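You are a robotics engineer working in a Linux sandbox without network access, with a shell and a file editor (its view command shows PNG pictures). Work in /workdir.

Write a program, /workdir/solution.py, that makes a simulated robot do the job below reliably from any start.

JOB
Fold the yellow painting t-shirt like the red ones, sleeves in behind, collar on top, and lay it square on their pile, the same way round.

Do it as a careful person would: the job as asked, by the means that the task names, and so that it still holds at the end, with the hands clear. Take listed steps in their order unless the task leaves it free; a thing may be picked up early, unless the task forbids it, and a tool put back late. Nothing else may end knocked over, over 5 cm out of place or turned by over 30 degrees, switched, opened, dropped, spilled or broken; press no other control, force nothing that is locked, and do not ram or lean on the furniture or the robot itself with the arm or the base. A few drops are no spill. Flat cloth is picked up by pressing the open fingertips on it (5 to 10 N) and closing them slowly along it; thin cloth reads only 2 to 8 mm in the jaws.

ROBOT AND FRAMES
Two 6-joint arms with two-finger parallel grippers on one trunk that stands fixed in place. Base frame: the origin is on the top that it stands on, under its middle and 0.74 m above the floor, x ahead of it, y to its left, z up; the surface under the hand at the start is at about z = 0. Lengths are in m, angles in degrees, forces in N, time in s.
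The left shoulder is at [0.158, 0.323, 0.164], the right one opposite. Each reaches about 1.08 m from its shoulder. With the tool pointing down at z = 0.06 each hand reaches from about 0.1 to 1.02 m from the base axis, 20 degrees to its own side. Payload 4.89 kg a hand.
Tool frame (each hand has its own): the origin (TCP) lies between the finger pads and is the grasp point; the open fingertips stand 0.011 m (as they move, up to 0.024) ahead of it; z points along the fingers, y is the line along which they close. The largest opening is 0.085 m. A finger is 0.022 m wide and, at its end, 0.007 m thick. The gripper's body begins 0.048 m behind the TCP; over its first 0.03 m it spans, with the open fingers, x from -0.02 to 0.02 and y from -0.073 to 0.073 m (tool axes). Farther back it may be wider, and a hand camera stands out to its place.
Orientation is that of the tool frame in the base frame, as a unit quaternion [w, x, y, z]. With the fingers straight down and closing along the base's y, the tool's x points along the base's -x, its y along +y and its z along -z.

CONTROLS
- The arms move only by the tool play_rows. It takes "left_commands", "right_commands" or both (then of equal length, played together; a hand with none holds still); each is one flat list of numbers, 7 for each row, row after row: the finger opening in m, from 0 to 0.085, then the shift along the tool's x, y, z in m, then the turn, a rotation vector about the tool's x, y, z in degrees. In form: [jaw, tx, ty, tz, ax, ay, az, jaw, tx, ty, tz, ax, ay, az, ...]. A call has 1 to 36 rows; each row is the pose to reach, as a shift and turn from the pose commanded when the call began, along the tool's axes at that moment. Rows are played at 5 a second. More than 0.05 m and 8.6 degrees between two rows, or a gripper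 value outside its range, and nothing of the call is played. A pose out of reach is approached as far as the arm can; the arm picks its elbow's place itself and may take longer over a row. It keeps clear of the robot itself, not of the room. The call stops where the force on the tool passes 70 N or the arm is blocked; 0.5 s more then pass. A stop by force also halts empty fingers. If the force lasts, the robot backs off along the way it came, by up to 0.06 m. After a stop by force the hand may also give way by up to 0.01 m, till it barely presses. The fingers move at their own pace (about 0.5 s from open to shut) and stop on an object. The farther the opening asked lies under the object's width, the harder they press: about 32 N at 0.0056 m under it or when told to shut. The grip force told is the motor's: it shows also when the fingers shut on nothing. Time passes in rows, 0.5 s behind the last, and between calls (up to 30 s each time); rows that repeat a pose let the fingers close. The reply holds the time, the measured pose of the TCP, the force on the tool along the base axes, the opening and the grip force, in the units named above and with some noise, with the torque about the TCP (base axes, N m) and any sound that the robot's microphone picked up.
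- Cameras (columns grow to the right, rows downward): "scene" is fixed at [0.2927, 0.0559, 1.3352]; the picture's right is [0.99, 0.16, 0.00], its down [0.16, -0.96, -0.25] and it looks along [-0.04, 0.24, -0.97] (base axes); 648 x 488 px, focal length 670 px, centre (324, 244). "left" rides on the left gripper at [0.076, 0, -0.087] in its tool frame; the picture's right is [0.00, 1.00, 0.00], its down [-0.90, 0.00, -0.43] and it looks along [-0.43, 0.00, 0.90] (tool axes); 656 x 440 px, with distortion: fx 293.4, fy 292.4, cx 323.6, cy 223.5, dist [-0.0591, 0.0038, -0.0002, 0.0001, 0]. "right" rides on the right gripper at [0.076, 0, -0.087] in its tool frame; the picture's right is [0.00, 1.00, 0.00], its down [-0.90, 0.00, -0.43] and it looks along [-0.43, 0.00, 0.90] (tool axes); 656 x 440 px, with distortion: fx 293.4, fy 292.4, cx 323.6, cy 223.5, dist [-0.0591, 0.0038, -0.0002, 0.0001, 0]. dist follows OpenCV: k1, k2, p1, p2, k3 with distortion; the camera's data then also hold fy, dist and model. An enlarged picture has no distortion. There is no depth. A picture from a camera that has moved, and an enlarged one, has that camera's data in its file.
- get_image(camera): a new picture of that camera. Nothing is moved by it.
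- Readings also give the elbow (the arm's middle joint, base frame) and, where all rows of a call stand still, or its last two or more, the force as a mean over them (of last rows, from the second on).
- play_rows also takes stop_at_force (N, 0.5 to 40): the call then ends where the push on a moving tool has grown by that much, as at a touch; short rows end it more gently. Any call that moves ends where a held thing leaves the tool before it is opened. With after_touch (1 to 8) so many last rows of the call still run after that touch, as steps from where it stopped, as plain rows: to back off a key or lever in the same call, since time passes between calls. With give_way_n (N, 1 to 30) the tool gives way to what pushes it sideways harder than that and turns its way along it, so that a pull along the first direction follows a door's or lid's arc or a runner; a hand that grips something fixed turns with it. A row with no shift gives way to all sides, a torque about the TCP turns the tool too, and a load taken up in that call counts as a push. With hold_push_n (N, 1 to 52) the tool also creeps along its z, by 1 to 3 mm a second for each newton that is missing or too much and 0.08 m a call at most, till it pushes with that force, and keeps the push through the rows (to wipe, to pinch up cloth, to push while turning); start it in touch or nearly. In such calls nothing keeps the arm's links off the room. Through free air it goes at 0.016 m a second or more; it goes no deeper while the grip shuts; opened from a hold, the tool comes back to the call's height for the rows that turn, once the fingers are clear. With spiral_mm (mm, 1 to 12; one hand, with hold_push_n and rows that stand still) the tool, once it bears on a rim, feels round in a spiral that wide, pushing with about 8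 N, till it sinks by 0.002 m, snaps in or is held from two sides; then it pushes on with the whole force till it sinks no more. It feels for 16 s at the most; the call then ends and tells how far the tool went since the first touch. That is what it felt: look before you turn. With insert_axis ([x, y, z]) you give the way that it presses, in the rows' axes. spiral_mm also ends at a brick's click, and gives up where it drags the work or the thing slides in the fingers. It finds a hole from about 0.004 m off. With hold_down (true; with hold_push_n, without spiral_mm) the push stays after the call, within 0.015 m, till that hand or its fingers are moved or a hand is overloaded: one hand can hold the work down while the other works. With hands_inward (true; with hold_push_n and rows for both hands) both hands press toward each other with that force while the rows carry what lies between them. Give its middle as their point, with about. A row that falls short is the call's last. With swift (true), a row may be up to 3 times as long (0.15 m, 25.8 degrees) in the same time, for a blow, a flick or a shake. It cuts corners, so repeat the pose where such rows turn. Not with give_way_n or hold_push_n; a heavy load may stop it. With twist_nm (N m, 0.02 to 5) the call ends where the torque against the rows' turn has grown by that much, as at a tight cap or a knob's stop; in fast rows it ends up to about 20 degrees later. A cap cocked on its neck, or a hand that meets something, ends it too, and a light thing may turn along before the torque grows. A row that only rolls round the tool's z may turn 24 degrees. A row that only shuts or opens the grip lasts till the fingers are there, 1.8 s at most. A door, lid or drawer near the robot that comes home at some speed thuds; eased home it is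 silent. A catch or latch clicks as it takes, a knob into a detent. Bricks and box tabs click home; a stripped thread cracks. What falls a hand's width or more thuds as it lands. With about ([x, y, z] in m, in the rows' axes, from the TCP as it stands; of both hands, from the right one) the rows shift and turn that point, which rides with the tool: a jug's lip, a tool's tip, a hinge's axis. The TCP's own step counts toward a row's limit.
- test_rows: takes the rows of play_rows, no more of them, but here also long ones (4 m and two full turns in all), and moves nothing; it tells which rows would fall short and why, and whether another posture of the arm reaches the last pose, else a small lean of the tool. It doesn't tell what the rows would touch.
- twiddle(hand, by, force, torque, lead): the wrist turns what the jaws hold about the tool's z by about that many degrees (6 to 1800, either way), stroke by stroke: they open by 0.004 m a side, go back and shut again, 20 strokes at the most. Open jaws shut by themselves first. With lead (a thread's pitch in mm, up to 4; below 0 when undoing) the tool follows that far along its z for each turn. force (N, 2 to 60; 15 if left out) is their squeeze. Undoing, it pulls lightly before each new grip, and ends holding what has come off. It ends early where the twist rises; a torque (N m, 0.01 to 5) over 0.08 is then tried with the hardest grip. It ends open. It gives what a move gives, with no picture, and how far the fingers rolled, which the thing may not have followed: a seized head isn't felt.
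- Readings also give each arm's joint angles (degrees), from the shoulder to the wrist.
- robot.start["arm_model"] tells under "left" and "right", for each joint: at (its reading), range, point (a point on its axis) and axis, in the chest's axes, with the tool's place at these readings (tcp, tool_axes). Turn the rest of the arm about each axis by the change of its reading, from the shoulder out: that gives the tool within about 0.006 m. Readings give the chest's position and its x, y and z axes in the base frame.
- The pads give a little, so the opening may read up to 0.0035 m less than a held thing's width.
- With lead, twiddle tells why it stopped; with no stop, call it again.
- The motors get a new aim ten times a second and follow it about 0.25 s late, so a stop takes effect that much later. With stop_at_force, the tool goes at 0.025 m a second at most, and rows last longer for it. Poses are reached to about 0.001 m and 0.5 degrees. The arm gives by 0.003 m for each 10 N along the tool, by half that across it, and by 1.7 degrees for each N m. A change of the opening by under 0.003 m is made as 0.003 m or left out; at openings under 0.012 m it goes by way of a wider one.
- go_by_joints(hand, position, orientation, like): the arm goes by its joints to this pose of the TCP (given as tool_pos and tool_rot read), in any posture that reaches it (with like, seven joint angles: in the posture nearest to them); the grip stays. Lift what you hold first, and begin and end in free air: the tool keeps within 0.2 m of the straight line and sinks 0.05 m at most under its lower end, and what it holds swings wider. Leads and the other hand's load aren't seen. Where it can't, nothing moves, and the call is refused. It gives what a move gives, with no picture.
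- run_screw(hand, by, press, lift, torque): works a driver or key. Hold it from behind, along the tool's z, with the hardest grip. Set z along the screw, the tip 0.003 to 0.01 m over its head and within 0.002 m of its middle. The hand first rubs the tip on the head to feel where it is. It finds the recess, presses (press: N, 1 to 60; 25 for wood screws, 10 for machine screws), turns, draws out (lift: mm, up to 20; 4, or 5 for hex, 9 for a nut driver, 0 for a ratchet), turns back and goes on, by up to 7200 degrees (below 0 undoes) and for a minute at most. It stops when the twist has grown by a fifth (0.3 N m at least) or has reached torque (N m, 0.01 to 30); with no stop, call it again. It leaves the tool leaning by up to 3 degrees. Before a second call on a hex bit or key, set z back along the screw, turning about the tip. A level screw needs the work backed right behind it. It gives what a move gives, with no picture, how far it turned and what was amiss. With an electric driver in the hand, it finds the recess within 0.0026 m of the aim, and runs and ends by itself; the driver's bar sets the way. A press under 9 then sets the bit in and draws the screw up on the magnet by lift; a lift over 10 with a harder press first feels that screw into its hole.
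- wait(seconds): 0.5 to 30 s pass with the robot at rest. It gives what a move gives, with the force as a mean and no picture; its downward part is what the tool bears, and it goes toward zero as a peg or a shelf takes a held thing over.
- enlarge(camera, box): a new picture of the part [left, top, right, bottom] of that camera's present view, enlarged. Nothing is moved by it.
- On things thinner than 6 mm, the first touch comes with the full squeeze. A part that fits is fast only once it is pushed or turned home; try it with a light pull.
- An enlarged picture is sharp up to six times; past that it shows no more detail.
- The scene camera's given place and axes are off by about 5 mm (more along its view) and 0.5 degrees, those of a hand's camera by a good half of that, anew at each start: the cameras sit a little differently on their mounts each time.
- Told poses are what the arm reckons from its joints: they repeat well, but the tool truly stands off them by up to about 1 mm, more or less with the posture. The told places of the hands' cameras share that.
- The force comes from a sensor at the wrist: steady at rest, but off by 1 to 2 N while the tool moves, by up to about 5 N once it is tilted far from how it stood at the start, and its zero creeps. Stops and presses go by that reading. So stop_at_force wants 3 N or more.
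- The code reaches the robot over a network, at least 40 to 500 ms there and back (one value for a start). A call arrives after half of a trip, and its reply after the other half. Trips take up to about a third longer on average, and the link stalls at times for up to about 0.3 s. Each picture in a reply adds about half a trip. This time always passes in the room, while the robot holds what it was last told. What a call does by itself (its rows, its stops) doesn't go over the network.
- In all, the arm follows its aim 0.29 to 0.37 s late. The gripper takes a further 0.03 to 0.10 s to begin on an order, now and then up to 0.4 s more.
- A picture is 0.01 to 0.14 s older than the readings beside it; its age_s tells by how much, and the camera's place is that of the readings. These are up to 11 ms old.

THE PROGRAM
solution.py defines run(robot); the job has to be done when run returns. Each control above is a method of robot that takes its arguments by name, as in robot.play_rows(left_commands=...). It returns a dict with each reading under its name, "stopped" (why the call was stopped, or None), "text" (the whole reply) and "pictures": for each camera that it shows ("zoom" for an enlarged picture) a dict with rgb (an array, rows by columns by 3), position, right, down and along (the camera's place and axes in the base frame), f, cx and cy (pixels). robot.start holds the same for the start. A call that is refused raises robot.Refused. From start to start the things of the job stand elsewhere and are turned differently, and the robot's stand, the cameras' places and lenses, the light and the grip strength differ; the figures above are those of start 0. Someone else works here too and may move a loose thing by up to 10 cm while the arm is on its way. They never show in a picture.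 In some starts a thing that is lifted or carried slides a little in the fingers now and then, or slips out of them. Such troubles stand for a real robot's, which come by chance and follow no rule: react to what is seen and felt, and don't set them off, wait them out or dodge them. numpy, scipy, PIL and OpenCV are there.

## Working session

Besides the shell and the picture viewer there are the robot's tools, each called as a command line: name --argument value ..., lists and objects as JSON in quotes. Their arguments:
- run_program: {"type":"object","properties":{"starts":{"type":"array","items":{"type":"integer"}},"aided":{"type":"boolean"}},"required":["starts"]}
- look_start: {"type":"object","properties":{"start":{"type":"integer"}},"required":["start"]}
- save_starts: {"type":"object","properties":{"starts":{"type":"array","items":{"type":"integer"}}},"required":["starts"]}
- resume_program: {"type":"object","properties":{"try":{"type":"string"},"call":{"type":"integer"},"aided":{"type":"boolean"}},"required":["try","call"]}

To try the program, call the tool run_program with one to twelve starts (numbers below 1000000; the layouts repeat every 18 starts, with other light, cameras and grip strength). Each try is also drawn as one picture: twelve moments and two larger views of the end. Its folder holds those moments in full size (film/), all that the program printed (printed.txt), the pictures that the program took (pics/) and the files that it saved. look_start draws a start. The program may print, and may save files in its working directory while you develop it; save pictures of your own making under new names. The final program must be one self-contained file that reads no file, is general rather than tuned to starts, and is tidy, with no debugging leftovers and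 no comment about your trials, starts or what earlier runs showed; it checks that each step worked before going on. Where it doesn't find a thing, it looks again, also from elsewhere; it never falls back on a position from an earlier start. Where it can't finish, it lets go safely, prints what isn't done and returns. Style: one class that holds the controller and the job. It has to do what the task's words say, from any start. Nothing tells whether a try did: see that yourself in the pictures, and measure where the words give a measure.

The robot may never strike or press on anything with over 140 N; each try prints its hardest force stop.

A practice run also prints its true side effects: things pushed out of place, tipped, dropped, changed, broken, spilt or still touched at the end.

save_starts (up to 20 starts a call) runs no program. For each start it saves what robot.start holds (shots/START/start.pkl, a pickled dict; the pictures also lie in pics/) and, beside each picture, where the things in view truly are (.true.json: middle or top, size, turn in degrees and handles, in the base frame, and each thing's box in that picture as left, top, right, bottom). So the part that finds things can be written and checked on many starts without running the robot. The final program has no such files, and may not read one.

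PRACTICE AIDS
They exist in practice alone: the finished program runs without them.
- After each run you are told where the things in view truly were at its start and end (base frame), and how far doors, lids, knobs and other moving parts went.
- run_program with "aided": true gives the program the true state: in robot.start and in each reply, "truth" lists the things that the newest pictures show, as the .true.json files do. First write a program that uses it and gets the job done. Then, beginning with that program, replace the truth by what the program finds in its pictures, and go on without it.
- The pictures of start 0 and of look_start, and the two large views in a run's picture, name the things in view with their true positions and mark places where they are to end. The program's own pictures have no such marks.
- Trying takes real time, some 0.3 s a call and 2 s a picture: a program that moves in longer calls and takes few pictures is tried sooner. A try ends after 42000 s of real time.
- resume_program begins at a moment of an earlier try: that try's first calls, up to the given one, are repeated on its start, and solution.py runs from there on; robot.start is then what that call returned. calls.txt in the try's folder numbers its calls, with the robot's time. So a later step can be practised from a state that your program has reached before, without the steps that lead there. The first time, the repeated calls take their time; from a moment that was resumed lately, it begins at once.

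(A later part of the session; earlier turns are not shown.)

```bash
cd /workdir; for f in e5 e7 e11 e13; do echo "#### $f"; cat dev/$f.py; done; cat dev/cap.py dev/feas.py dev/mock.py dev/mk.sh dev/last.sh dev/mont.py
```

```text
#### e5
def run(robot):
    s=Dev(robot); s.state()
    p=s.pic('left'); m,c=ymask(rect(p)); a=s.cmd['right'][0][:2]
    tip=c[np.argmax(np.linalg.norm(c-a,axis=1))]; g,u=inset(m,tip); s.log('tip',tip,g,u,yaw_out(u))
    s.pinch3({'left':(g,near(yaw_out(u),-90))}); s.pic('left','pinch')
    d=np.linalg.norm(g-a); s.log('d',d)
    def spread(d,x1):
        s.fast({h:s.up(h,0.1) for h in HANDS},s.both(0.42,0.3,d-0.02),s.both(0.5,0.42,d),hold=1); s.state('up'); s.truth()
        f0=s.last['right_wrist_force'][1]-s.last['left_wrist_force'][1]
        for k in range(1,8):
            if d>0.47: break
            d+=0.02
            s.path(s.both(0.5,0.42,d)); s.state('stretch %.3f'%d)
            if s.last['right_wrist_force'][1]-s.last['left_wrist_force'][1]>f0+2.5: break
        s.truth(); s.pic('left','str'); d-=0.015
        s.fast(s.both(0.52,0.3,d),s.both(0.42,0.2,d),s.both(0.3,0.09,d),s.both(x1+0.04,0.04,d),s.both(x1,0.035,d)); s.state('laid'); s.truth()
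    spread(d,0.2)
    s.grip('left',0.04,hold=0)
    s.fast({'left':s.lean('left',s.cmd['left'][0]+[0.02,0.02,0.1],-90)},{'left':s.over('left',0.44,0.05,0.5)}); s.state()
    p=s.pic('left'); s.truth(); s.zoom('left',[130,20,480,280])
    m,c=ymask(rect(p)); a=s.cmd['right'][0][:2]
    tip=c[np.argmax(c[:,0])]; g,u=inset(m,tip); s.log('tip',tip,g,u,yaw_out(u))
    s.pinch3({'left':(g,near(yaw_out(u),-90))}); s.pic('left','pinch')
    spread(min(0.34,np.linalg.norm(g-a)),0.17)
    s.grip(HANDS,0.04,hold=0)
    s.fast({h:s.lean(h,s.cmd[h][0]+[0.02,0,0.1],a) for h,a in zip(HANDS,(-90,90))},{'left':s.over('left',0.44,0.0,0.5),'right':([0.42,-0.45,0.25],down(60))}); s.state()
    s.pic('left'); s.truth(); s.zoom('left',[150,20,500,280])
#### e7
def run(robot):
    s=Dev(robot); s.state(); s.jaw={h:0.04 for h in HANDS}
    p=s.pic('left'); m,c=ymask(rect(p))
    L=c[np.argmax(c@[1,0.6])]; R=c[np.argmax(c@[1,-0.6])]; e=(L-R)/np.linalg.norm(L-R); n=np.array([e[1],-e[0]])
    gl=L-0.013*n-0.016*e; gr=R-0.013*n+0.016*e
    s.fast({'left':([0.44,0.15,0.25],down(-60))})
    s.pinch5({'left':(gl,down(yaw_out(e)),-n),'right':(gr,down(yaw_out(-e)),-n)})
    d=np.linalg.norm(gl-gr)+0.003
    s.fast({h:s.up(h,0.08) for h in HANDS},s.both(0.45,0.35,d),s.both(0.56,0.5,d),s.both(0.61,0.5,d),hold=1); s.state('up'); s.truth()
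    s.fast(s.both(0.56,0.43,d),s.both(0.41,0.27,d),s.both(0.27,0.12,d),s.both(0.19,0.045,d),s.both(0.135,0.035,d)); s.state('laid')
    s.let({h:(-1,0) for h in HANDS})
    p,t=s.survey('flat',0.5); m,c=ymask(rect(p))
    own=np.array(t['own_corners'])[:,:2]; hem=own[:2].mean(0); ax=np.array(t['neck'][:2])-hem; ax/=np.linalg.norm(ax); e=np.array([-ax[1],ax[0]])
    def sleeves(c,lim):
        n=0
        for h,sg in(('left',1),('right',-1)):
            w=(c-hem)@e*sg; w[(c-hem)@ax<0.27]=0
            if w.max()<lim: continue
            k=c[w>w.max()-0.012].mean(0); g=k-0.01*e*sg; dist=(k-hem)@e*sg-0.095; s.log(h,g,dist); n+=1
            if h=='right': s.fast({'left':s.up('left',0.05)},{'left':([0.42,0.35,0.2],down(-30)),'right':([*g,0.15],down(yaw_out(-ax)))})
            s.pinch5({h:(g,down(yaw_out(-ax)),-e*sg)})
            s.path(*s.arc2({h:(k-(2*dist-0.04)*e*sg,dist*0.6,down(yaw_out(-ax)))}),step=0.04); s.let({h:-e*sg})
        return n
    sleeves(c,0.1)
    p,t=s.survey('sleeves',0.5); m,c=ymask(rect(p))
    G={};T={}
    for h,sg in(('left',1),('right',-1)):
        k=c[np.argmax((c-hem)@(e*sg-ax))]; g=k+0.018*ax-0.012*e*sg; dist=(k-hem)@e*sg-0.095; s.log(h,g,dist)
        R=rot([*ax,0],-12*sg)@down(yaw_out(-ax))
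        G[h]=(g,down(yaw_out(-ax)),-e*sg); T[h]=(g-(2*dist-0.04)*e*sg,dist*0.55,rot([*ax,0],-20*sg)@down(yaw_out(-ax)))
    s.fast({'left':([0.35,0.2,0.2],down(0))})
    s.pinch5(G); s.path(*s.arc2(T)); s.state('hemfold'); s.let({'left':(0,0),'right':(0,0)},jaw=0.03)
    s.fast({'left':([0.25,0.15,0.15],),'right':([0.25,-0.15,0.15],)})
    p,t=s.survey('sides',0.5); m,c=ymask(rect(p))
    if sleeves(c,0.115): p,t=s.survey('fixed',0.5); m,c=ymask(rect(p))
    G={};T={}; top=((c-hem)@ax).max()
    for h,sg in(('left',1),('right',-1)):
        k=c[np.argmax((c-hem)@(e*sg-ax))]; g=k+0.015*ax-0.02*e*sg; s0=(k-hem)@ax; dist=top-0.229-s0; s.log(h,g,dist)
        G[h]=(g,down(yaw_out(e*sg)),ax); T[h]=(g+(2*dist-0.055)*ax,dist*0.7,down(yaw_out(e*sg)))
    s.fast({'left':([0.35,0.15,0.2],down(-60))})
    s.pinch5(G); s.path(*s.arc2(T,0.055)); s.state('fold'); s.let({h:ax for h in HANDS})
    p,t=s.survey('packet',0.5)
#### e11
def run(robot):
    s=Dev2(robot); s.state(); s.jaw={h:0.04 for h in HANDS}
    c=ymask(rect(s.pic('left'),0.008))[1]
    x,r=fit(c,[0.11,0,0]); s.log(x,np.round(r*1000)); o,A=frame(x); ax,e=A; yaw=np.degrees(x[2])
    W=lambda a,b:o+a*ax+b*e
    for sg,near_,far_ in ((1,'left','right'),(-1,'right','left')):
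        L=(c-o)@A.T; L[:,1]*=sg
        hem=L[np.abs(L[:,0]-0.028)<0.006][:,1].max()
        up=L[L[:,0]>0.26]; k=up[up[:,1]>up[:,1].max()-0.012].mean(0); s.log('hem',hem,'sleeve',k)
        G={near_:(W(0.025,sg*(hem-0.005)),down(yaw+180),-sg*e),far_:(W(k[0],sg*(k[1]-0.005)),down(yaw+180),-sg*e)}
        s.fast({'left':([0.45,0.2,0.25],down(-90)),'right':([0.42,-0.25,0.2],down(90))},{near_:([0.25,sg*0.2,0.14],rot([0,1,0],15)@down(-sg*170)),far_:([0.48,-sg*0.05,0.16],down(sg*170))})
        s.pinch5(G)
        for lean in (0,10,20,30,40):
            T={near_:(W(0.025,sg*(2*0.082-(hem-0.025)+0.007)),0.022,rot([*e,0],lean)@down(yaw+180)),
               far_:(W(k[0],sg*(2*0.085-(k[1]-0.025)+0.007)),0.55*(k[1]-0.12),rot([*ax,0],sg*20)@down(yaw+180))}
            arc=s.arc2(T,0.038)
            rel=[{h:(arc[-1][h][0]+[*(-sg*e*a),b],arc[-1][h][1],0.03) for h in HANDS} for a,b in((0.002,0),(0.004,0),(0.006,0.001),(0.025,0.005),(0.045,0.01),(0.05,0.05))]
            if s.ok(*arc,*rel): break
        s.log('lean',lean); s.fast(*arc); s.state('folded'); s.fast(*rel)
        s.fast({near_:([0.25,sg*0.1,0.14],),far_:([0.45,-sg*0.1,0.14],)})
        if sg==1: continue
        c=s.look('side')
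        L=(c-o)@A.T; s.log('outline',[(a,np.round(L[np.abs(L[:,0]-a)<0.004][:,1].min(),3),np.round(L[np.abs(L[:,0]-a)<0.004][:,1].max(),3)) for a in (0.03,0.1,0.2,0.3,0.37)])
    S={'left':1,'right':-1}; G={}; top=L[:,0].max()
    for h,sg in S.items():
        k=L[(L[:,0]>0.015)&(L[:,0]<0.03)][:,1]; w=(k*sg).max()-0.024; s0=L[np.abs(L[:,1]*sg-w)<0.008][:,0].min(); G[h]=(s0,w*sg)
    s.log(G,top)
    s.fast({'left':([0.4,0.2,0.25],down(-90)),'right':([0.4,-0.2,0.2],down(90))})
    for roll in (0,8,16):
        P={h:(W(G[h][0]+0.005,G[h][1]),rot([*ax,0],-S[h]*roll)@down(yaw-90*S[h]),ax) for h in S}
        if s.ok({h:([*P[h][0],0.1],P[h][1]) for h in S},{h:([*P[h][0],0.023],) for h in S}): break
    s.log('roll',roll); s.pinch5(P)
    for roll in (roll,16,24):
        T={h:(W(2*(top-0.229)-(G[h][0]+0.025)-0.014+0.012,G[h][1]),0.11,rot([*e,0],35)@rot([*ax,0],-S[h]*roll)@down(yaw-90*S[h])) for h in S}
        arc=s.arc2(T,0.052)
        rel=[{h:(arc[-1][h][0]+[*(ax*a),b],arc[-1][h][1],0.03) for h in HANDS} for a,b in((0.002,0),(0.004,0),(0.006,0.001),(0.025,0.004),(0.045,0.01),(0.05,0.05))]
        if s.ok(*arc,*rel): break
    s.log('roll',roll); s.fast(*arc); s.state('folded'); s.fast(*rel)
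    c=s.look('packet'); L=(c-o)@A.T; s.log(L.min(0),L.max(0))
#### e13
def run(robot):
    s=Dev2(robot); s.state(); s.jaw={'left':0.085,'right':0.04}; S={'left':1,'right':-1}
    p=s.pic('left'); m,c=ymask(rect(p,0.012))
    k=c[(c[:,0]>0.31)&(c[:,0]<0.36)]; G={}
    for h in S:
        y=S[h]*((k[:,1]*S[h]).max()-0.024); e=c[np.abs(c[:,1]-y)<0.003]; G[h]=e[np.argmin(e[:,0])]
    w=np.linalg.norm(G['left']-G['right'])/2; s.log(G,w)
    def pile():
        for t in s.last['truth']:
            if 'red t' in t['name']:
                s.log(t['centre'],t['yaw'])
                if t['centre'][2]>0.02: out=np.array(t['centre'][:2]),t['yaw']-90
        return out
    def push(C,yaw,side,D):
        Z=rot([0,0,1],yaw); n=Z@[0,side,0]; R=Z@rot([1,0,0],-side*45)@down(90*side)
        P=lambda d,z:{'left':(np.array([*C,z])+n*(0.0945+0.008+d)-0.011*R[:,2],R,0.085)}
        s.fast(P(0.04,0.14),P(0.035,0.03),P(0.03,0.016)); s.state('beside'); s.pic('left','beside')
        s.path(P(-D,0.016),step=0.015); s.state('pushed'); s.pic('left','pushed')
        s.fast(P(-D+0.04,0.03),P(-D+0.05,0.16))
    s.fast({'left':([0.42,0.4,0.25],down(45))})
    push(np.array([0.31,0.433]),-5,1,0.16)
    s.fast({'left':s.over('left',0.4,0.15,0.5)}); s.pic('left','moved'); C,yaw=pile()
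    s.fast({'left':([0.4,0.15,0.2],down(-90),0.047),'right':([0.4,-0.15,0.2],down(90),0.047)})
    s.pinch5({h:(G[h]+[0.008,0],down(-90*S[h]),np.array([1.,0])) for h in S},jaw=0.047,zp=0.0255,shift=0.009)
    def tip(x,y,z,pitch,yaw=0,g=25):
        o={}
        for h in HANDS:
            Z=rot([0,0,1],yaw); R=Z@rot([0,0,1],S[h]*g)@rot([0,1,0],pitch)@down(-90*S[h]); o[h]=(np.array([x,y,z])+Z@[0,S[h]*(w+0.002),0]-0.024*R[:,2],R)
        return o
    y0=(G['left'][1]+G['right'][1])/2
    s.fast(tip(0.33,y0,0.07,0,g=0),tip(0.40,y0,0.16,0,g=5),tip(0.44,0.03,0.29,30),hold=1); s.state('hang'); s.pic('left','hang'); s.truth()
    u=np.array([np.cos(np.radians(yaw)),np.sin(np.radians(yaw))])
    def at(a,h,pitch): return tip(*(C+u*(a-0.1145)),0.042+h,pitch,yaw)
    ways=[at(0.06,0.25,50),at(0,0.235,55)]; lay=[at(0.005,0.19,55),at(0.1,0.1,55),at(0.185,0.035,65),at(0.209,0.016,70)]
    s.ok(*ways,*lay)
    s.fast(*ways,hold=3); s.state('over'); s.zoom('scene',[150,100,450,400],'overz'); s.truth()
    s.path(*lay[:2],step=0.025); s.zoom('scene',[150,100,450,400],'midz')
    s.path(*lay[2:],step=0.025); s.state('laid'); s.pic('left','laid')
    s.play({h:[(s.cmd[h][0]+[*(u*a),b],s.cmd[h][1],0.025) for a,b in((0.002,0),(0.004,0),(0.015,0.002),(0.035,0.004),(0.05,0.03),(0.05,0.07))] for h in S})
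    s.fast({'right':s.lookat('right',[0.42,-0.15,0.17],[0.3,0.27,0.03],up=(0,0,-1))+(0.085,)})
    s.fast({'left':s.over('left',0.36,0.27,0.45)+(0.085,)}); s.zoom('right',[200,110,460,330],'endz'); s.zoom('left',[200,70,450,290],'endz'); s.truth(); C,yaw=pile()
    s.fast({'right':([0.42,-0.42,0.2],down(90))}); s.fast({'left':([0.4,0.15,0.25],down(-60))})
    push(C,yaw,-1,0.16)
    s.fast({'left':s.over('left',0.38,0.433,0.45)+(0.085,)}); s.zoom('left',[200,60,450,280],'backz'); s.truth(); pile()
import runpy,pickle,numpy as np,itertools
exec(open('/workdir/dev/base.py').read()); exec(open('/workdir/dev/kin.py').read())
st=pickle.load(open('/workdir/shots/0/start.pkl','rb'))
ARM={h:Arm(st['arm_model'][h],np.array([0,0,0.164])) for h in HANDS}
PILES=[(0.31,0.433,85),(0.325,0.494,61),(0.321,0.476,113),(0.269,-0.588,-88),(0.428,0.465,93),(0.292,0.461,93),(0.297,0.518,111),(0.255,-0.633,-67),(0.392,0.479,92),(0.336,0.504,109),(0.313,0.511,66),(0.239,-0.676,-62),(0.33,0.444,74),(0.294,0.497,108),(0.324,0.462,117),(0.369,0.607,123),(0.387,0.447,69),(0.352,0.467,93)]
def balls(arm,q):
    p,R,P,A=arm.fk(q); n=P[1]-P[0]; n/=np.linalg.norm(n); z=R[:,2]; W=p-0.242*z; a=(W-P[4])/0.1
    C=[(P[0]-[0,0,0.16],P[0],0.07,0),(P[0],P[1]+0.02*n,0.06,0),(P[1],P[2]+0.131*n,0.05,1),(P[2]+0.02*n,P[2]+0.14*n,0.058,1),(P[2],P[3],0.04,2),(P[3]-0.02*n,P[3]+0.12*n,0.04,3),(P[4]-0.01*a,W,0.04,3),(W-0.02*z,p-0.07*z,0.044,4),(p-0.06*z,p+0.012*z,0.018,4),(p+R@[0.076,0,-0.1],p+R@[0.04,0,-0.12],0.028,4)]
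    out=[]
    for a_,b,r,k in C:
        m=int(np.linalg.norm(a_-b)/0.03)+2; out.append(np.c_[np.linspace(a_,b,m),np.full(m,r),np.full(m,k)])
    return np.vstack(out)
def gap(a,b): return (np.linalg.norm(a[:,None,:3]-b[None,:,:3],axis=2)-a[:,None,3]-b[None,:,3]).min()
def own(b,wall=-0.25):
    post=(np.hypot(b[:,0],b[:,1])-b[:,3]-0.035).min()
    return min(post,gap(b[b[:,4]>=4],b[b[:,4]<=1]),(b[:,0]-b[:,3]-wall).min())
def solve(h,p,R):
    arm=ARM[h]; W=p-0.242*R[:,2]-arm.pt[0]; sg=1 if h=='right' else -1
    az=np.degrees(np.arctan2(W[1],W[0])); q=np.array([sg*az-15,10,90,100,90,0.])
    R0=arm.fk(q)[1]; rv=Rot.from_matrix(R0.T@R).as_rotvec()
    p0=arm.fk(q)[0]
    for u in (0.33,0.66,1):
        R1=R0@Rot.from_rotvec(rv*u).as_matrix(); W0=p0-0.242*R0[:,2]; W1=p-0.242*R[:,2]
        q=arm.ik(W0+(W1-W0)*u+0.242*R1[:,2],R1,q)
        if q is None: return None
    q[5]=(q[5]+180)%360-180
    return q if (q[:5]>arm.range[:5,0]).all() and (q[:5]<arm.range[:5,1]).all() else None
exec(open('/workdir/dev/cap.py').read())
import sys
W=0.07
def cands(h,sg,C,yaw,a,z,wall):
    Z=rot([0,0,1],yaw); out=[]
    tip=np.array([*C,0])+Z@[a-0.1145,sg*W,z]
    cloth=np.c_[np.array([np.array([*C,0])+Z@[a-0.1145,w,zz] for w in(-0.09,-0.04,0,0.04,0.09) for zz in np.arange(0.05,z,0.04)]),np.full((5*len(np.arange(0.05,z,0.04)),2),0.015)]
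    for g in (-20,0,20,40,60,80):
        for pt in (30,45,60,75):
            R=Z@rot([0,0,1],sg*g)@rot([0,1,0],pt)@down(-90*sg); p=tip-0.02*R[:,2]
            q=solve(h,p,R)
            if q is None or q[2]<12: continue
            b=balls(ARM[h],q); c=min(own(b,wall),gap(cloth,b[b[:,4]<=2])+0.01)
            if c>0: out.append((g,pt,b,c))
    return out
for i,(x,y,yaw) in enumerate(PILES):
    yaw-=90; wall=-0.25 if y>0 else -9
    if y<0: sgs={'left':-1,'right':1}
    else: sgs={'left':1,'right':-1}
    line=f'{i} {x,y,yaw}'
    for a,z in ((0,0.26),(0.2,0.065)):
        L,R=(cands(h,sgs[h],(x,y),yaw,a,z,wall) for h in HANDS)
        res=sorted([(round(min(gap(l[2],r[2]),l[3],r[3]),3),l[:2],r[:2]) for l in L for r in R],reverse=True)
        line+=f' | {len(L)},{len(R)} n>.03:{sum(r[0]>0.03 for r in res)} {res[:2]}'
    print(line.replace('np.float64',''),flush=True)
# dry run on a kinematic stand-in: mock.py lx ly lz rx ry rz picture.pkl
import sys,os,pickle,numpy as np,runpy
os.makedirs('/tmp/mock',exist_ok=True); os.chdir('/tmp/mock'); open('log.txt','w')
G=runpy.run_path('/workdir/solution.py'); Rot=G['Rot']
class M:
    def __init__(s,poses,pic):
        s.start=pickle.load(open('/workdir/shots/0/start.pkl','rb')); s.pic=pic
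        s.arm={h:G['Arm'](s.start['arm_model'][h],np.array([0,0,0.164])) for h in G['HANDS']}
        s.q={h:s.arm[h].at for h in s.arm}; s.P=poses; s.t=0
        for h in s.arm: s.q[h]=s.arm[h].ik(*poses[h],s.q[h])
        s.start.update(s.rep())
    def rep(s):
        r={'stopped':None,'text':'','t':s.t}
        for h,(p,R) in s.P.items():
            r[h+'_tool_pos']=list(np.round(p,4).tolist()); r[h+'_tool_rot']=G['R2q'](R); r[h+'_joint angles']=np.insert(s.q[h],2,0); r[h+'_wrist_force']=[0,0,0]; r[h+'_width']=0.005; r[h+'_grasp_force']=0
        return r
    def play_rows(s,**k):
        for h in s.arm:
            if h+'_commands' in k:
                rows=np.reshape(k[h+'_commands'],(-1,7)); p0,R0=s.P[h]; n=len(rows)
                for r in rows:
                    p,R=p0+R0@r[1:4],R0@Rot.from_rotvec(np.radians(r[4:])).as_matrix()
                    f=3 if k.get('swift') else 1
                    assert np.linalg.norm(p-s.P[h][0])<=0.05*f+1e-9 and np.degrees(Rot.from_matrix(R.T@s.P[h][1]).magnitude())<=8.6*f
                    s.P[h]=p,R; s.q[h]=s.arm[h].ik(p,R,s.q[h])
                    assert (s.q[h]>s.arm[h].range[:,0]).all() and (s.q[h]<s.arm[h].range[:,1]).all(),(h,s.q[h])
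        s.t+=0.7+0.2*n; return s.rep()
    def get_image(s,camera): return {'pictures':{camera:s.pic},'truth':[{'name':'paint','own_corners':[[0.13,0.15,0],[0.13,-0.15,0],[0.42,0.25,0],[0.42,-0.25,0]],'neck':[0.5,0,0],'lies_open':1,'top_z':0},{'name':'red t','centre':[0.296,0.274,0.031],'yaw':85}]}
    def enlarge(s,camera,box): return {**s.get_image(camera),'pictures':{'zoom':s.pic}}
    def test_rows(s,**k): return {'text':''}
    def wait(s,seconds): s.t+=seconds; return s.rep()
a=list(map(float,sys.argv[1:9])); D=G['down']
m=M({'left':(np.array(a[:3]),D(a[3])),'right':(np.array(a[4:7]),D(a[7]))},pickle.load(open(sys.argv[9],'rb')))
try: G['run'](m)
finally: print(os.popen('tail -3 log.txt').read())
#!/bin/bash
cd /workdir/dev; cat base.py "$@" > ../solution.py
#!/bin/bash
cd /workdir; d=$(ls -d runs/* | tail -1); echo $d; cat $d/log.txt | cut -c1-${W:-330}; tail -5 $d/printed.txt; python3 dev/mont.py $d "$@"
import sys,glob,pickle,cv2,numpy as np
# usage: mont.py rundir cols width [patterns...]
d=sys.argv[1]; cols=int(sys.argv[2]); w=int(sys.argv[3]); pats=sys.argv[4:] or ['p*']
fs=[]
for p in pats: fs+=sorted(glob.glob(f'{d}/**/{p}.pkl',recursive=True))
ims=[]
for f in fs:
    im=pickle.load(open(f,'rb'))['rgb'][:,:,::-1]
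    h=int(w*0.68); k=min(w/im.shape[1],h/im.shape[0])
    im=cv2.resize(im,None,fx=k,fy=k,interpolation=cv2.INTER_AREA if k<1 else cv2.INTER_CUBIC)
    c=np.zeros((h,w,3),np.uint8); c[:min(h,im.shape[0]),:min(w,im.shape[1])]=im[:h,:w]
    cv2.putText(c,f.split('/')[-1][:-4],(3,14),0,0.5,(255,0,255),1); ims.append(c)
while len(ims)%cols: ims.append(np.zeros_like(ims[0]))
cv2.imwrite('/tmp/m.png',np.vstack([np.hstack(ims[i:i+cols]) for i in range(0,len(ims),cols)]))
```

View /workdir/start0/pics/000_scene.png

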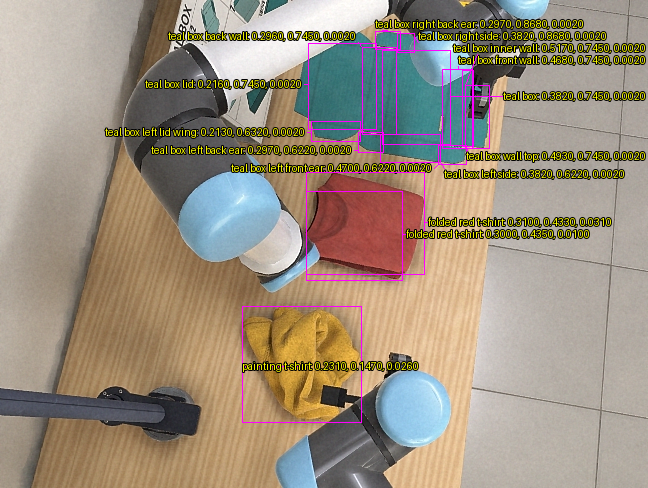

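```bash
cd /workdir; ls runs; ls runs/016* 2>/dev/null | head -30; python3 -c "
import pickle,json
s=pickle.load(open('shots/0/start.pkl','rb'))
print(s.keys()); print(json.dumps(s['arm_model'])[:2500]); print({k:(v if k!='rgb' else v.shape) for k,v in s['pictures']['left'].items()})
print(open('shots/0/pics/000_scene.true.json').read()[:2500])"
```

```text
002_start1
003_start0
004_start0
005_start0
006_start0
007_start0
008_start0
009_start0
010_start0
011_start0
012_start0
013_start0
014_start0
015_start0
016_start0
017_start0
calls.txt
film
film.png
log.txt
p01_left.pkl
p02_pinchz.pkl
p03_halfz.pkl
p04_hangz.pkl
p05_hang.pkl
p06_hangz.pkl
p07_hangz.pkl
p08_midz.pkl
p09_laidz.pkl
p10_endz.pkl
p11_endz.pkl
pics
printed.txt
solution.py
dict_keys(['stopped', 'text', 't', 'left_tool_pos', 'left_tool_rot', 'left_wrist_force', 'left_moment', 'left_width', 'left_grasp_force', 'left_joint angles', 'left_elbow', 'right_tool_pos', 'right_tool_rot', 'right_wrist_force', 'right_moment', 'right_width', 'right_grasp_force', 'right_joint angles', 'right_elbow', 'chest position', 'chest axes', 'pictures', 'arm_model'])
{"left": {"at": [-45.16, -7.68, 0.0, 106.67, 99.12, 90.04, -45.2], "range": [[-170.0, 170.0], [-95.0, 112.0], [0.0, 0.0], [2.0, 164.0], [-66.0, 273.0], [-170.0, 170.0], [-175.0, 175.0]], "point": [[0.06, 0.42, 0.0], [0.1578, 0.3227, 0.0], [0.1578, 0.3227, 0.0], [0.0249, 0.3748, 0.4212], [0.298, 0.6493, 0.3599], [0.388, 0.5598, 0.3599], [0.4586, 0.6309, 0.2602]], "axis": [[0.0, 0.0, -1.0], [-0.709, 0.7052, 0.0], [0.0, 0.0, 0.0], [-0.709, 0.7052, 0.0], [0.709, -0.7052, 0.0], [0.7052, 0.709, 0.0022], [-0.0011, -0.0021, 1.0]], "slides": [false, false, false, false, false, false, false], "tcp": [0.4588, 0.6312, 0.1181], "tool_axes": [[-1.0, 0.0007, -0.0011], [0.0007, 1.0,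 0.0021], [0.0011, 0.0021, -1.0]]}, "right": {"at": [44.03, 11.31, 0.0, 76.16, 87.49, 90.02, 43.93], "range": [[-170.0, 170.0], [-95.0, 112.0], [0.0, 0.0], [2.0, 164.0], [-66.0, 273.0], [-170.0, 170.0], [-175.0, 175.0]], "point": [[0.06, -0.42, 0.0], [-0.0359, -0.3208, 0.0], [-0.0359, -0.3208, 0.0], [0.1151, -0.357, 0.4168], [0.3966, -0.0849, 0.4341], [0.3084, 0.0065, 0.4341], [0.3803, 0.076, 0.3341]], "axis": [[0.0, 0.0, 1.0], [-0.695, 0.719, 0.0], [0.0, 0.0, 0.0], [-0.695, 0.719, 0.0], [0.695, -0.719, 0.0], [-0.719, -0.695, -0.0004], [0.0005, 0.0, -1.0]], "slides": [false, false, false, false, false, false, false], "tcp": [0.3804, 0.076, 0.1921], "tool_axes": [[-1.0, -0.0018, -0.0005], [-0.0018, 1.0, 0.0], [0.0005, 0.0, -1.0]]}}
{'position': array([0.3824, 0.6327, 0.3682]), 'right': array([1.0e-04, 1.0e+00, 1.1e-03]), 'down': array([ 9.016e-01, -5.000e-04,  4.324e-01]), 'along': array([ 4.324e-01,  9.000e-04, -9.016e-01]), 'f': 293.4, 'cx': 323.6, 'cy': 223.5, 'fy': 292.4, 'dist': array([-0.0591,  0.0038, -0.0002,  0.0001,  0.    ]), 'model': 'radial', 'age_s': 0.052, 'rgb': (440, 656, 3)}
{"time_s": 0.0, "things": [{"name": "painting t-shirt", "centre": [0.231, 0.147, 0.026], "corners": [[0.347, 0.159, 0.005], [0.257, 0.244, 0.031], [0.104, 0.191, 0.007], [0.244, 0.033, 0.008]], "top_z": 0.073, "own_corners": [[0.212, 0.146, 0.001], [0.266, 0.107, 0.001], [0.301, 0.082, 0.005], [0.141, 0.188, 0.001]], "lies_open": 0.24, "neck": [0.277, 0.042, 0.001], "box": [242, 306, 361, 422]}, {"name": "teal box left front ear", "centre": [0.47, 0.622, 0.002], "handles": [[0.491, 0.631, 0.002]], "moves": "turns", "axis": [0.0, -1.0, 0.0], "pivot": [0.443, 0.621, 0.002], "now": -0.0, "shut_open": [90.0, 0.0], "box": [438, 145, 466, 164]}, {"name": "teal box left side", "centre": [0.382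, 0.622, 0.002], "moves": "turns", "axis": [-1.0, 0.0, 0.0], "pivot": [0.382, 0.643, 0.002], "now": 0.0, "shut_open": [90.0, 0.0], "box": [380, 134, 440, 162]}, {"name": "teal box front wall", "centre": [0.468, 0.745, 0.002], "moves": "turns", "axis": [0.0, -1.0, 0.0], "pivot": [0.446, 0.745, 0.002], "now": -0.0, "shut_open": [90.0, 0.0], "box": [442, 69, 472, 148]}, {"name": "teal box wall top", "centre": [0.493, 0.745, 0.002], "moves": "turns", "axis": [0.0, -1.0, 0.0], "pivot": [0.489, 0.745, 0.002], "now": -0.0, "shut_open": [90.0, 0.0], "box": [462, 70, 473, 146]}, {"name": "teal box inner wall", "centre": [0.517, 0.745, 0.002], "handles": [[0.53, 0.745, 0.002]], "moves": "turns", "axis": [0.0, -1.0, 0.0], "pivot": [0.496, 0.745, 0.002], "now": 0.0, "shut_open": [90.0, 0.0], "box": [465, 85, 489, 148]}, {"name": "teal box", "centre": [0.382, 0.745, 0.002], "size": [0.203, 0.128, 0.003], "yaw": 90.0, "tilt": 0, "foot_top_z": [0.0, 0.003], "box": [382, 50, 450, 144]}, {"name": "teal box left back ear", "centre": [0.297, 0.622, 0.002], "handles": [[0.279, 0.631, 0.002]], "moves": "turns", "axis": [0.0, 1.0, 0.0], "pivot": [0.321, 0.621, 0.002], "now": 0.0, "shut_open": [90.0, 0.0], "box": [358, 132, 383, 152]}, {"name": "teal box back wall", "centre": [0.296, 0.745, 0.002], "moves": "turns", "axis": [0.0, 1.0, 0.0], "pivot": [0.318, 0.745, 0.002], "now": -0.0, "shut_open": [90.0, 0.0], "box": [362, 47, 396, 134]}, {"name": "folded red t-shirt", "centre": [0.31, 0.433, 0.031], "size": [0.189, 0.229, 0.021], "yaw": 85.0, "tilt": 0, "foot_top_z": [0.021, 0.042], "box": [306, 172, 424, 274]}, {"name": "teal box right front ear", "centre": [0.47, 0.868, 0.002], "handles": [[0.491, 0.864, 0.002]], "moves": "turns", "axis": [0.0, -1.0, 0.0], "pivot": [0.443, 0.869, 0.002], "now":
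```

```bash
cd /workdir; ls shots/0/pics; python3 -c "
import pickle,cv2,numpy as np
ims=[]
for i in range(18):
    s=pickle.load(open(f'shots/{i}/start.pkl','rb')); im=s['pictures']['scene']['rgb'][:,:,::-1]
    im=cv2.resize(im,(324,244),interpolation=cv2.INTER_AREA); cv2.putText(im,str(i),(3,20),0,0.7,(255,0,255),2); ims.append(im)
    print(i,s['left_tool_pos'],s['right_tool_pos'],np.round(s['pictures']['scene']['position'],2))
cv2.imwrite('/tmp/m.png',np.vstack([np.hstack(ims[i:i+5]+[ims[0]*0]*(5-len(ims[i:i+5]))) for i in range(0,18,5)]))"
```

```text
000_left.json
000_left.png
000_left.true.json
000_right.json
000_right.png
000_right.true.json
000_scene.json
000_scene.png
000_scene.true.json
0 [0.4589, 0.631, 0.2822] [0.3805, 0.0759, 0.3561] [0.29 0.06 1.34]
1 [0.4621, 0.4761, 0.3542] [0.3841, 0.0603, 0.2972] [0.11 0.14 0.95]
2 [0.4931, 0.5506, 0.3553] [0.5613, 0.0025, 0.3041] [0.25 0.15 1.01]
3 [0.5612, -0.0119, 0.311] [0.3703, -0.5287, 0.2632] [ 0.44 -0.14  1.  ]
4 [0.4267, 0.5433, 0.2831] [0.4737, 0.0377, 0.2669] [0.13 0.01 0.91]
5 [0.3921, 0.5489, 0.3414] [0.4742, 0.0152, 0.2685] [0.1  0.04 0.92]
6 [0.4444, 0.4862, 0.3151] [0.4709, 0.0555, 0.2572] [0.21 0.21 0.95]
7 [0.5596, -0.0447, 0.3078] [0.4015, -0.5156, 0.357] [ 0.61 -0.27  0.94]
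8 [0.3412, 0.5113, 0.2842] [0.3845, 0.056, 0.3465] [ 0.26 -0.    1.27]
9 [0.3613, 0.5212, 0.3176] [0.4749, 0.0079, 0.2985] [0.59 0.31 0.92]
10 [0.457, 0.5923, 0.3296] [0.4675, 0.0806, 0.3544] [0.21 0.19 1.  ]
11 [0.3843, -0.0573, 0.3021] [0.4948, -0.5968, 0.2562] [ 0.59 -0.04  1.26]
12 [0.4942, 0.5626, 0.3205] [0.3851, 0.0527, 0.2941] [0.25 0.17 1.01]
13 [0.3521, 0.5388, 0.2665] [0.3886, 0.0119, 0.3525] [0.38 0.31 0.97]
14 [0.4245, 0.5293, 0.3372] [0.3843, 0.056, 0.3064] [0.12 0.2  0.98]
15 [0.4786, 0.6115, 0.301] [0.474, 0.0216, 0.3137] [0.14 0.08 0.95]
16 [0.5093, 0.5313, 0.3649] [0.4744, 0.0219, 0.2645] [0.04 0.19 0.98]
17 [0.3746, 0.4999, 0.3114] [0.4671, 0.0845, 0.3311] [0.07 0.03 0.94]
```

View /tmp/m.png

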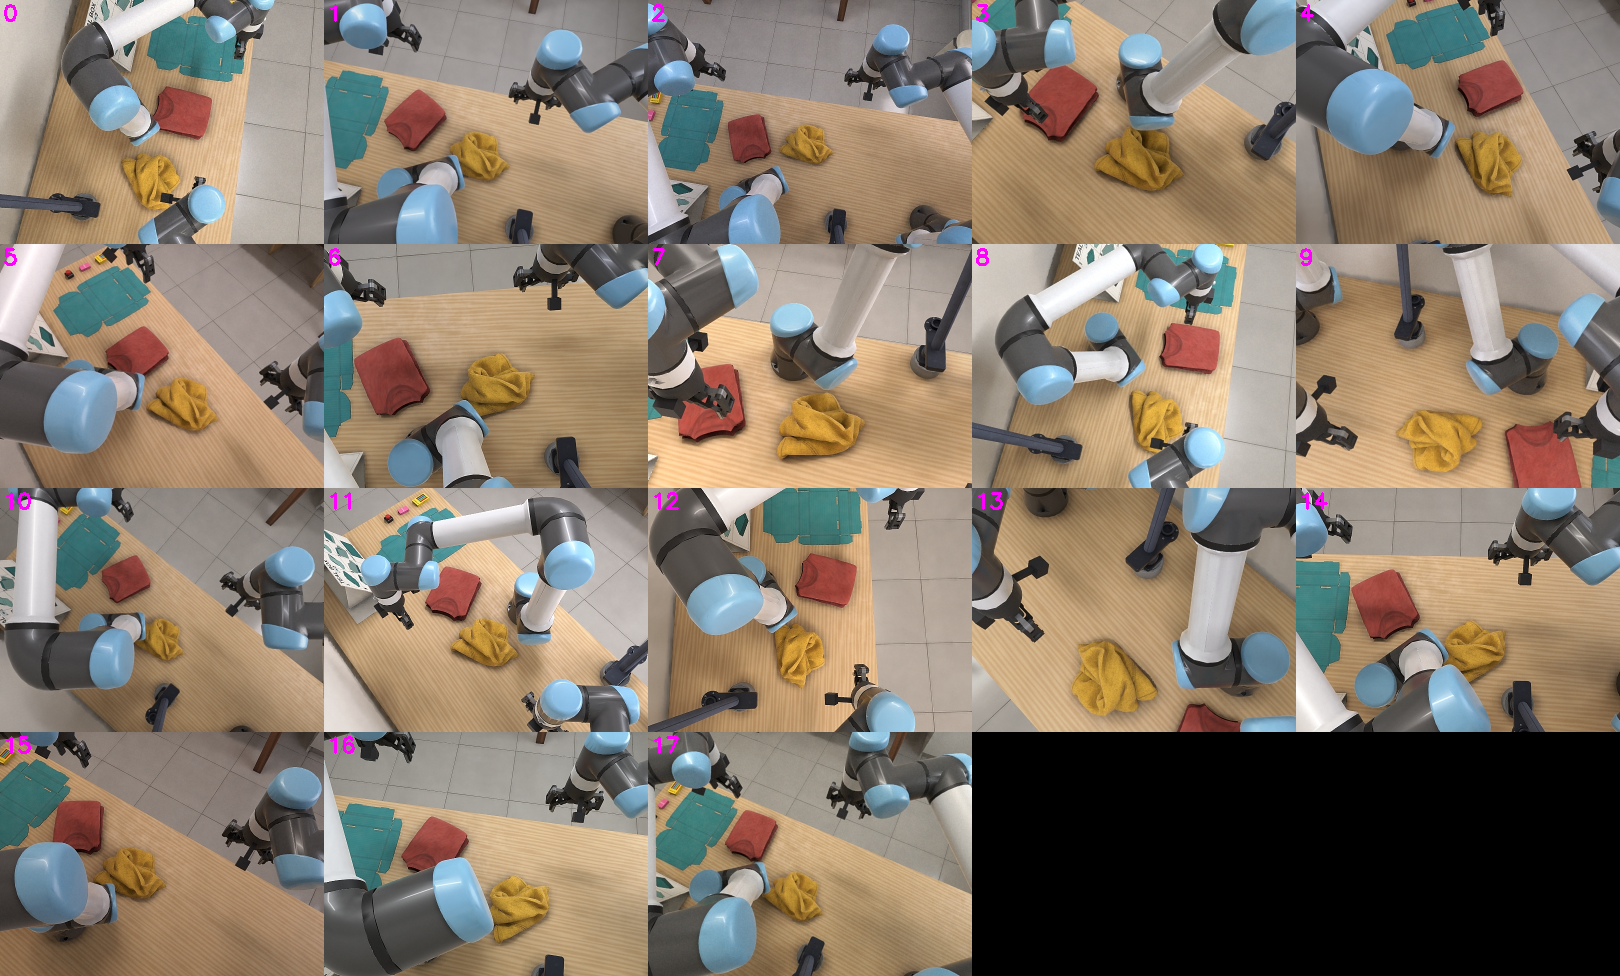

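```bash
cd /workdir; python3 -c "
import json,glob
for i in (0,1,3,11,15):
    seen={}
    for f in glob.glob(f'shots/{i}/pics/*.true.json'):
        for t in json.load(open(f))['things'] or []:
            if 'teal box ' in t['name'] or 'shirt' in t['name']: continue
            seen[t['name']]=(t.get('centre'),t.get('size'),t.get('yaw'))
    print(i,seen)
"; grep -h "test:" runs/*/log.txt | cut -c1-330 | head -12; cat runs/015_start0/log.txt | cut -c1-250 | head -40; ls runs/016_start0/pics | head -40
```

```text
0 {'teal box': ([0.382, 0.745, 0.002], [0.203, 0.128, 0.003], 90.0)}
1 {}
3 {}
11 {}
15 {'teal box': ([0.382, 0.895, 0.002], [0.203, 0.128, 0.003], 90.0)}
[110.1|   0]  l: p[0.5314, 0.0002, 0.388] F[-1.3, -0.6, -1.3] w0.0403 g0.2 r: p[0.4205, -0.4206, 0.2] F[0.1, 0.4, -0.1] w0.0403 g0.2
[110.1|   1] [0.10817655 0.00190808 0.00691542] [6. 6. 4. 2. 0. 1. 1. 1. 2. 1. 0. 1. 0. 1. 2. 2. 2. 1. 1. 3. 3. 2. 2. 3.
 3. 3. 1. 3. 3. 6. 4. 4. 3. 3. 3. 1. 1. 3. 1. 1. 1. 1. 1. 1. 1. 2. 2. 2.
 2. 1. 1. 1. 1. 2. 4. 4. 1. 1.]
[110.1|   1] hem 0.14993741658538468 sleeve [0.32211103 0.20242925]
[118.0|  13] press l: p[0.1308, 0.1444, 0.0253] F[-1.6, 0.6, 5.6] w0.0408 g0.9 r: p[0.4291, 0.2029, 0.0265] F[0.1, 0.3, 6.1] w0.0408 g1.1
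[120.0|  47] shut l: p[0.1316, 0.1358, 0.0271] F[-1.1, 1.6, 2.5] w0.0036 g32.1 r: p[0.4293, 0.1942, 0.0289] F[-0.1, 1.8, 4.6] w0.0036 g27.6
[120.0|  50] lean 0
[122.2|  84] folded l: p[0.1317, 0.0462, 0.0382] F[-0.7, 1.3, 0.5] w0.0036 g31.5 r: p[0.43, 0.0043, 0.0391] F[-0.4, 0.7, 0.4] w0.0036 g27.4
[125.7| 109] hem 0.1541382987628256 sleeve [0.30413274 0.21661645]
[133.5| 119] press l: p[0.4136, -0.2094, 0.0257] F[-0.9, 2.0, 7.5] w0.0416 g1.7 r: p[0.1339, -0.1453, 0.0247] F[-1.8, 0.4, 5.9] w0.0416 g0.8
[135.4| 142] shut l: p[0.4131, -0.2004, 0.028] F[0.7, -1.0, 4.2] w0.0031 g31.7 r: p[0.1339, -0.1377, 0.0269] F[-0.1, -1.1, 4.5] w0.0031 g12.9
[135.4| 144] lean 0
[137.9| 176] folded l: p[0.4109, 0.0177, 0.0391] F[1.3, 0.6, 0.1] w0.0031 g32.0 r: p[0.1327, -0.0389, 0.0384] F[-0.4, -0.6, -0.2] w0.0031 g11.8
[147.4| 209] own [[0.11, -0.014, 0.01], [0.118, 0.007, 0.013], [0.43, 0.015, 0.02], [0.403, 0.017, 0.021]] neck [0.518, 0.011, 0.002] open 0.53 top 0.04
[147.4| 210] outline [(0.03, np.float64(-0.086), np.float64(0.072)), (0.1, np.float64(-0.089), np.float64(0.083)), (0.2, np.float64(-0.093), np.float64(0.093)), (0.3, np.float64(-0.096), np.float64(0.098)), (0.37, np.float64(-0.084), np.float64(0.104
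[147.4| 210] {'left': (np.float64(-0.009829898840343307), np.float64(0.04595316023965828)), 'right': (np.float64(-0.004659886601598189), np.float64(-0.062112263265061994))} 0.4182013592733397
[150.8| 212] roll 0
[154.1| 222] press l: p[0.1022, 0.0452, 0.026] F[0.7, 2.1, 9.1] w0.0408 g1.8 r: p[0.109, -0.0595, 0.0258] F[1.2, -0.7, 8.8] w0.0395 g1.5
[156.7| 264] shut l: p[0.1109, 0.0452, 0.0282] F[-1.5, 1.1, 5.7] w0.0031 g28.3 r: p[0.1176, -0.0588, 0.0279] F[-1.0, -2.7, 7.1] w0.0031 g23.2
[156.7| 266] roll 0
[159.8| 307] folded l: p[0.4685, 0.0493, 0.0519] F[-1.3, -0.9, -1.7] w0.0031 g28.6 r: p[0.4648, -0.0568, 0.0522] F[-0.3, 0.3, 0.0] w0.0031 g23.1
[166.9| 341] own [[0.468, -0.015, 0.012], [0.461, 0.016, 0.007], [0.428, 0.015, 0.012], [0.401, 0.019, 0.016]] neck [0.511, 0.012, 0.002] open 0.3 top 0.049
[166.9| 341] [ 0.17779218 -0.09735679] [0.41153763 0.10569784]
109_left.json
109_left.png
113_zoom.json
113_zoom.png
116_zoom.json
116_zoom.png
118_zoom.json
118_zoom.png
119_left.json
119_left.png
121_zoom.json
121_zoom.png
122_zoom.json
122_zoom.png
126_zoom.json
126_zoom.png
128_zoom.json
128_zoom.png
131_zoom.json
131_zoom.png
132_zoom.json
132_zoom.png
```

```bash
cd /workdir; grep -rh "short" runs/*/printed.txt runs/*/log.txt runs/*/calls.txt 2>/dev/null | cut -c1-400 | head -12; cat runs/016_start0/log.txt | cut -c1-260; cat runs/016_start0/calls.txt | tail -22 | cut -c1-200; python3 -c "
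import pickle,cv2,numpy as np
ims=[]
for i,c in ((0,'left'),(11,'scene'),(8,'scene'),(7,'right')):
    s=pickle.load(open(f'shots/{i}/start.pkl','rb')); im=s['pictures'][c]['rgb'][:,:,::-1]
    ims.append(cv2.resize(im,(648,460)))
cv2.imwrite('/tmp/m.png',np.vstack([np.hstack(ims[:2]),np.hstack(ims[2:])]))"
```

```text
[  1.8|   1] {'stopped': None, 'text': 'right hand would fall short: row 1 (row 1: the arm would meet the other arm; short by 0.078 m and 15.0 degrees; no clear posture reaches the last pose from here; it does with the tool turned by [8.0, 13.0, 0.0] degrees about the base axes)', 'right hand would fall short': 'row 1 (row 1: the arm would meet the other arm; short by 0.078 m and 15.0 degrees; no 
[  1.8|   1] right hand would fall short: row 1 (row 1: the arm would meet the other arm; short by 0.072 m and 0.0 degrees; no clear posture reaches the last pose from here; it does with the tool turned by [0.0, 30.0, 0.0] degrees about the base axes)
[145.3| 420] OFF right [ 0.002  0.01  -0.002] right hand out of reach, approached as far as the arm can: row 5 (row 5: the arm would meet the robot's body; short by 0.006 m and 3.0 degrees)
[145.3| 420] OFF left [-0.001  0.006  0.011] right hand out of reach, approached as far as the arm can: row 5 (row 5: the arm would meet the robot's body; short by 0.006 m and 3.0 degrees)
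[166.9|   0]  l: p[0.4702, -0.0005, 0.409] F[-0.8, -0.2, -0.4] w0.0853 g0.2 r: p[0.42, -0.4196, 0.1997] F[-0.1, 0.2, -0.4] w0.0304 g0.2
[166.9|   1] [0.288 0.008]
[172.3|  12] press l: p[0.2968, 0.0065, 0.0254] F[-0.4, 1.9, 5.5] w0.0473 g1.1 r: p[0.5138, -0.253, 0.2224] F[-1.6, 2.5, 1.0] w0.0853 g0.1
[174.5|  45] shut l: p[0.3055, 0.0062, 0.0283] F[-2.0, 1.8, 5.7] w0.0044 g31.7 r: p[0.5138, -0.2529, 0.2224] F[-1.5, 2.7, 0.8] w0.0853 g0.1
[178.5| 103] hang l: p[0.4486, 0.0296, 0.2924] F[-1.1, -0.5, -1.0] w0.0044 g31.9 r: p[0.5139, -0.253, 0.2223] F[-1.7, 2.5, 1.1] w0.0853 g0.0
[185.5| 181] over l: p[0.2029, 0.4424, 0.2889] F[-1.3, -2.0, -2.0] w0.0044 g32.1 r: p[0.4083, 0.088, 0.2149] F[-1.7, 2.1, 0.7] w0.0853 g0.0
[190.2| 242] laid l: p[0.4203, 0.4219, 0.0611] F[-3.1, -2.1, -0.8] w0.0044 g32.3 r: p[0.4084, 0.088, 0.215] F[-1.6, 2.3, 0.6] w0.0853 g0.1
[195.7| 269] own [[0.277, 0.418, 0.043], [0.268, 0.458, 0.043], [0.207, 0.467, 0.051], [0.275, 0.441, 0.071]] neck [0.225, 0.465, 0.049] open 0.24 top 0.105
80 167.0 s get_image
81 170.1 s play_rows
82 172.3 s play_rows
83 174.5 s play_rows
84 174.6 s enlarge
85 176.6 s play_rows
86 176.7 s enlarge
87 178.5 s play_rows
88 178.6 s enlarge
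89 178.8 s get_image
90 180.8 s play_rows
91 180.9 s enlarge
92 181.0 s enlarge
93 185.5 s play_rows
94 187.8 s play_rows
95 187.9 s enlarge
96 190.2 s play_rows
97 190.3 s enlarge
98 192.3 s play_rows
99 195.7 s play_rows
100 195.8 s enlarge
101 196.0 s enlarge
```

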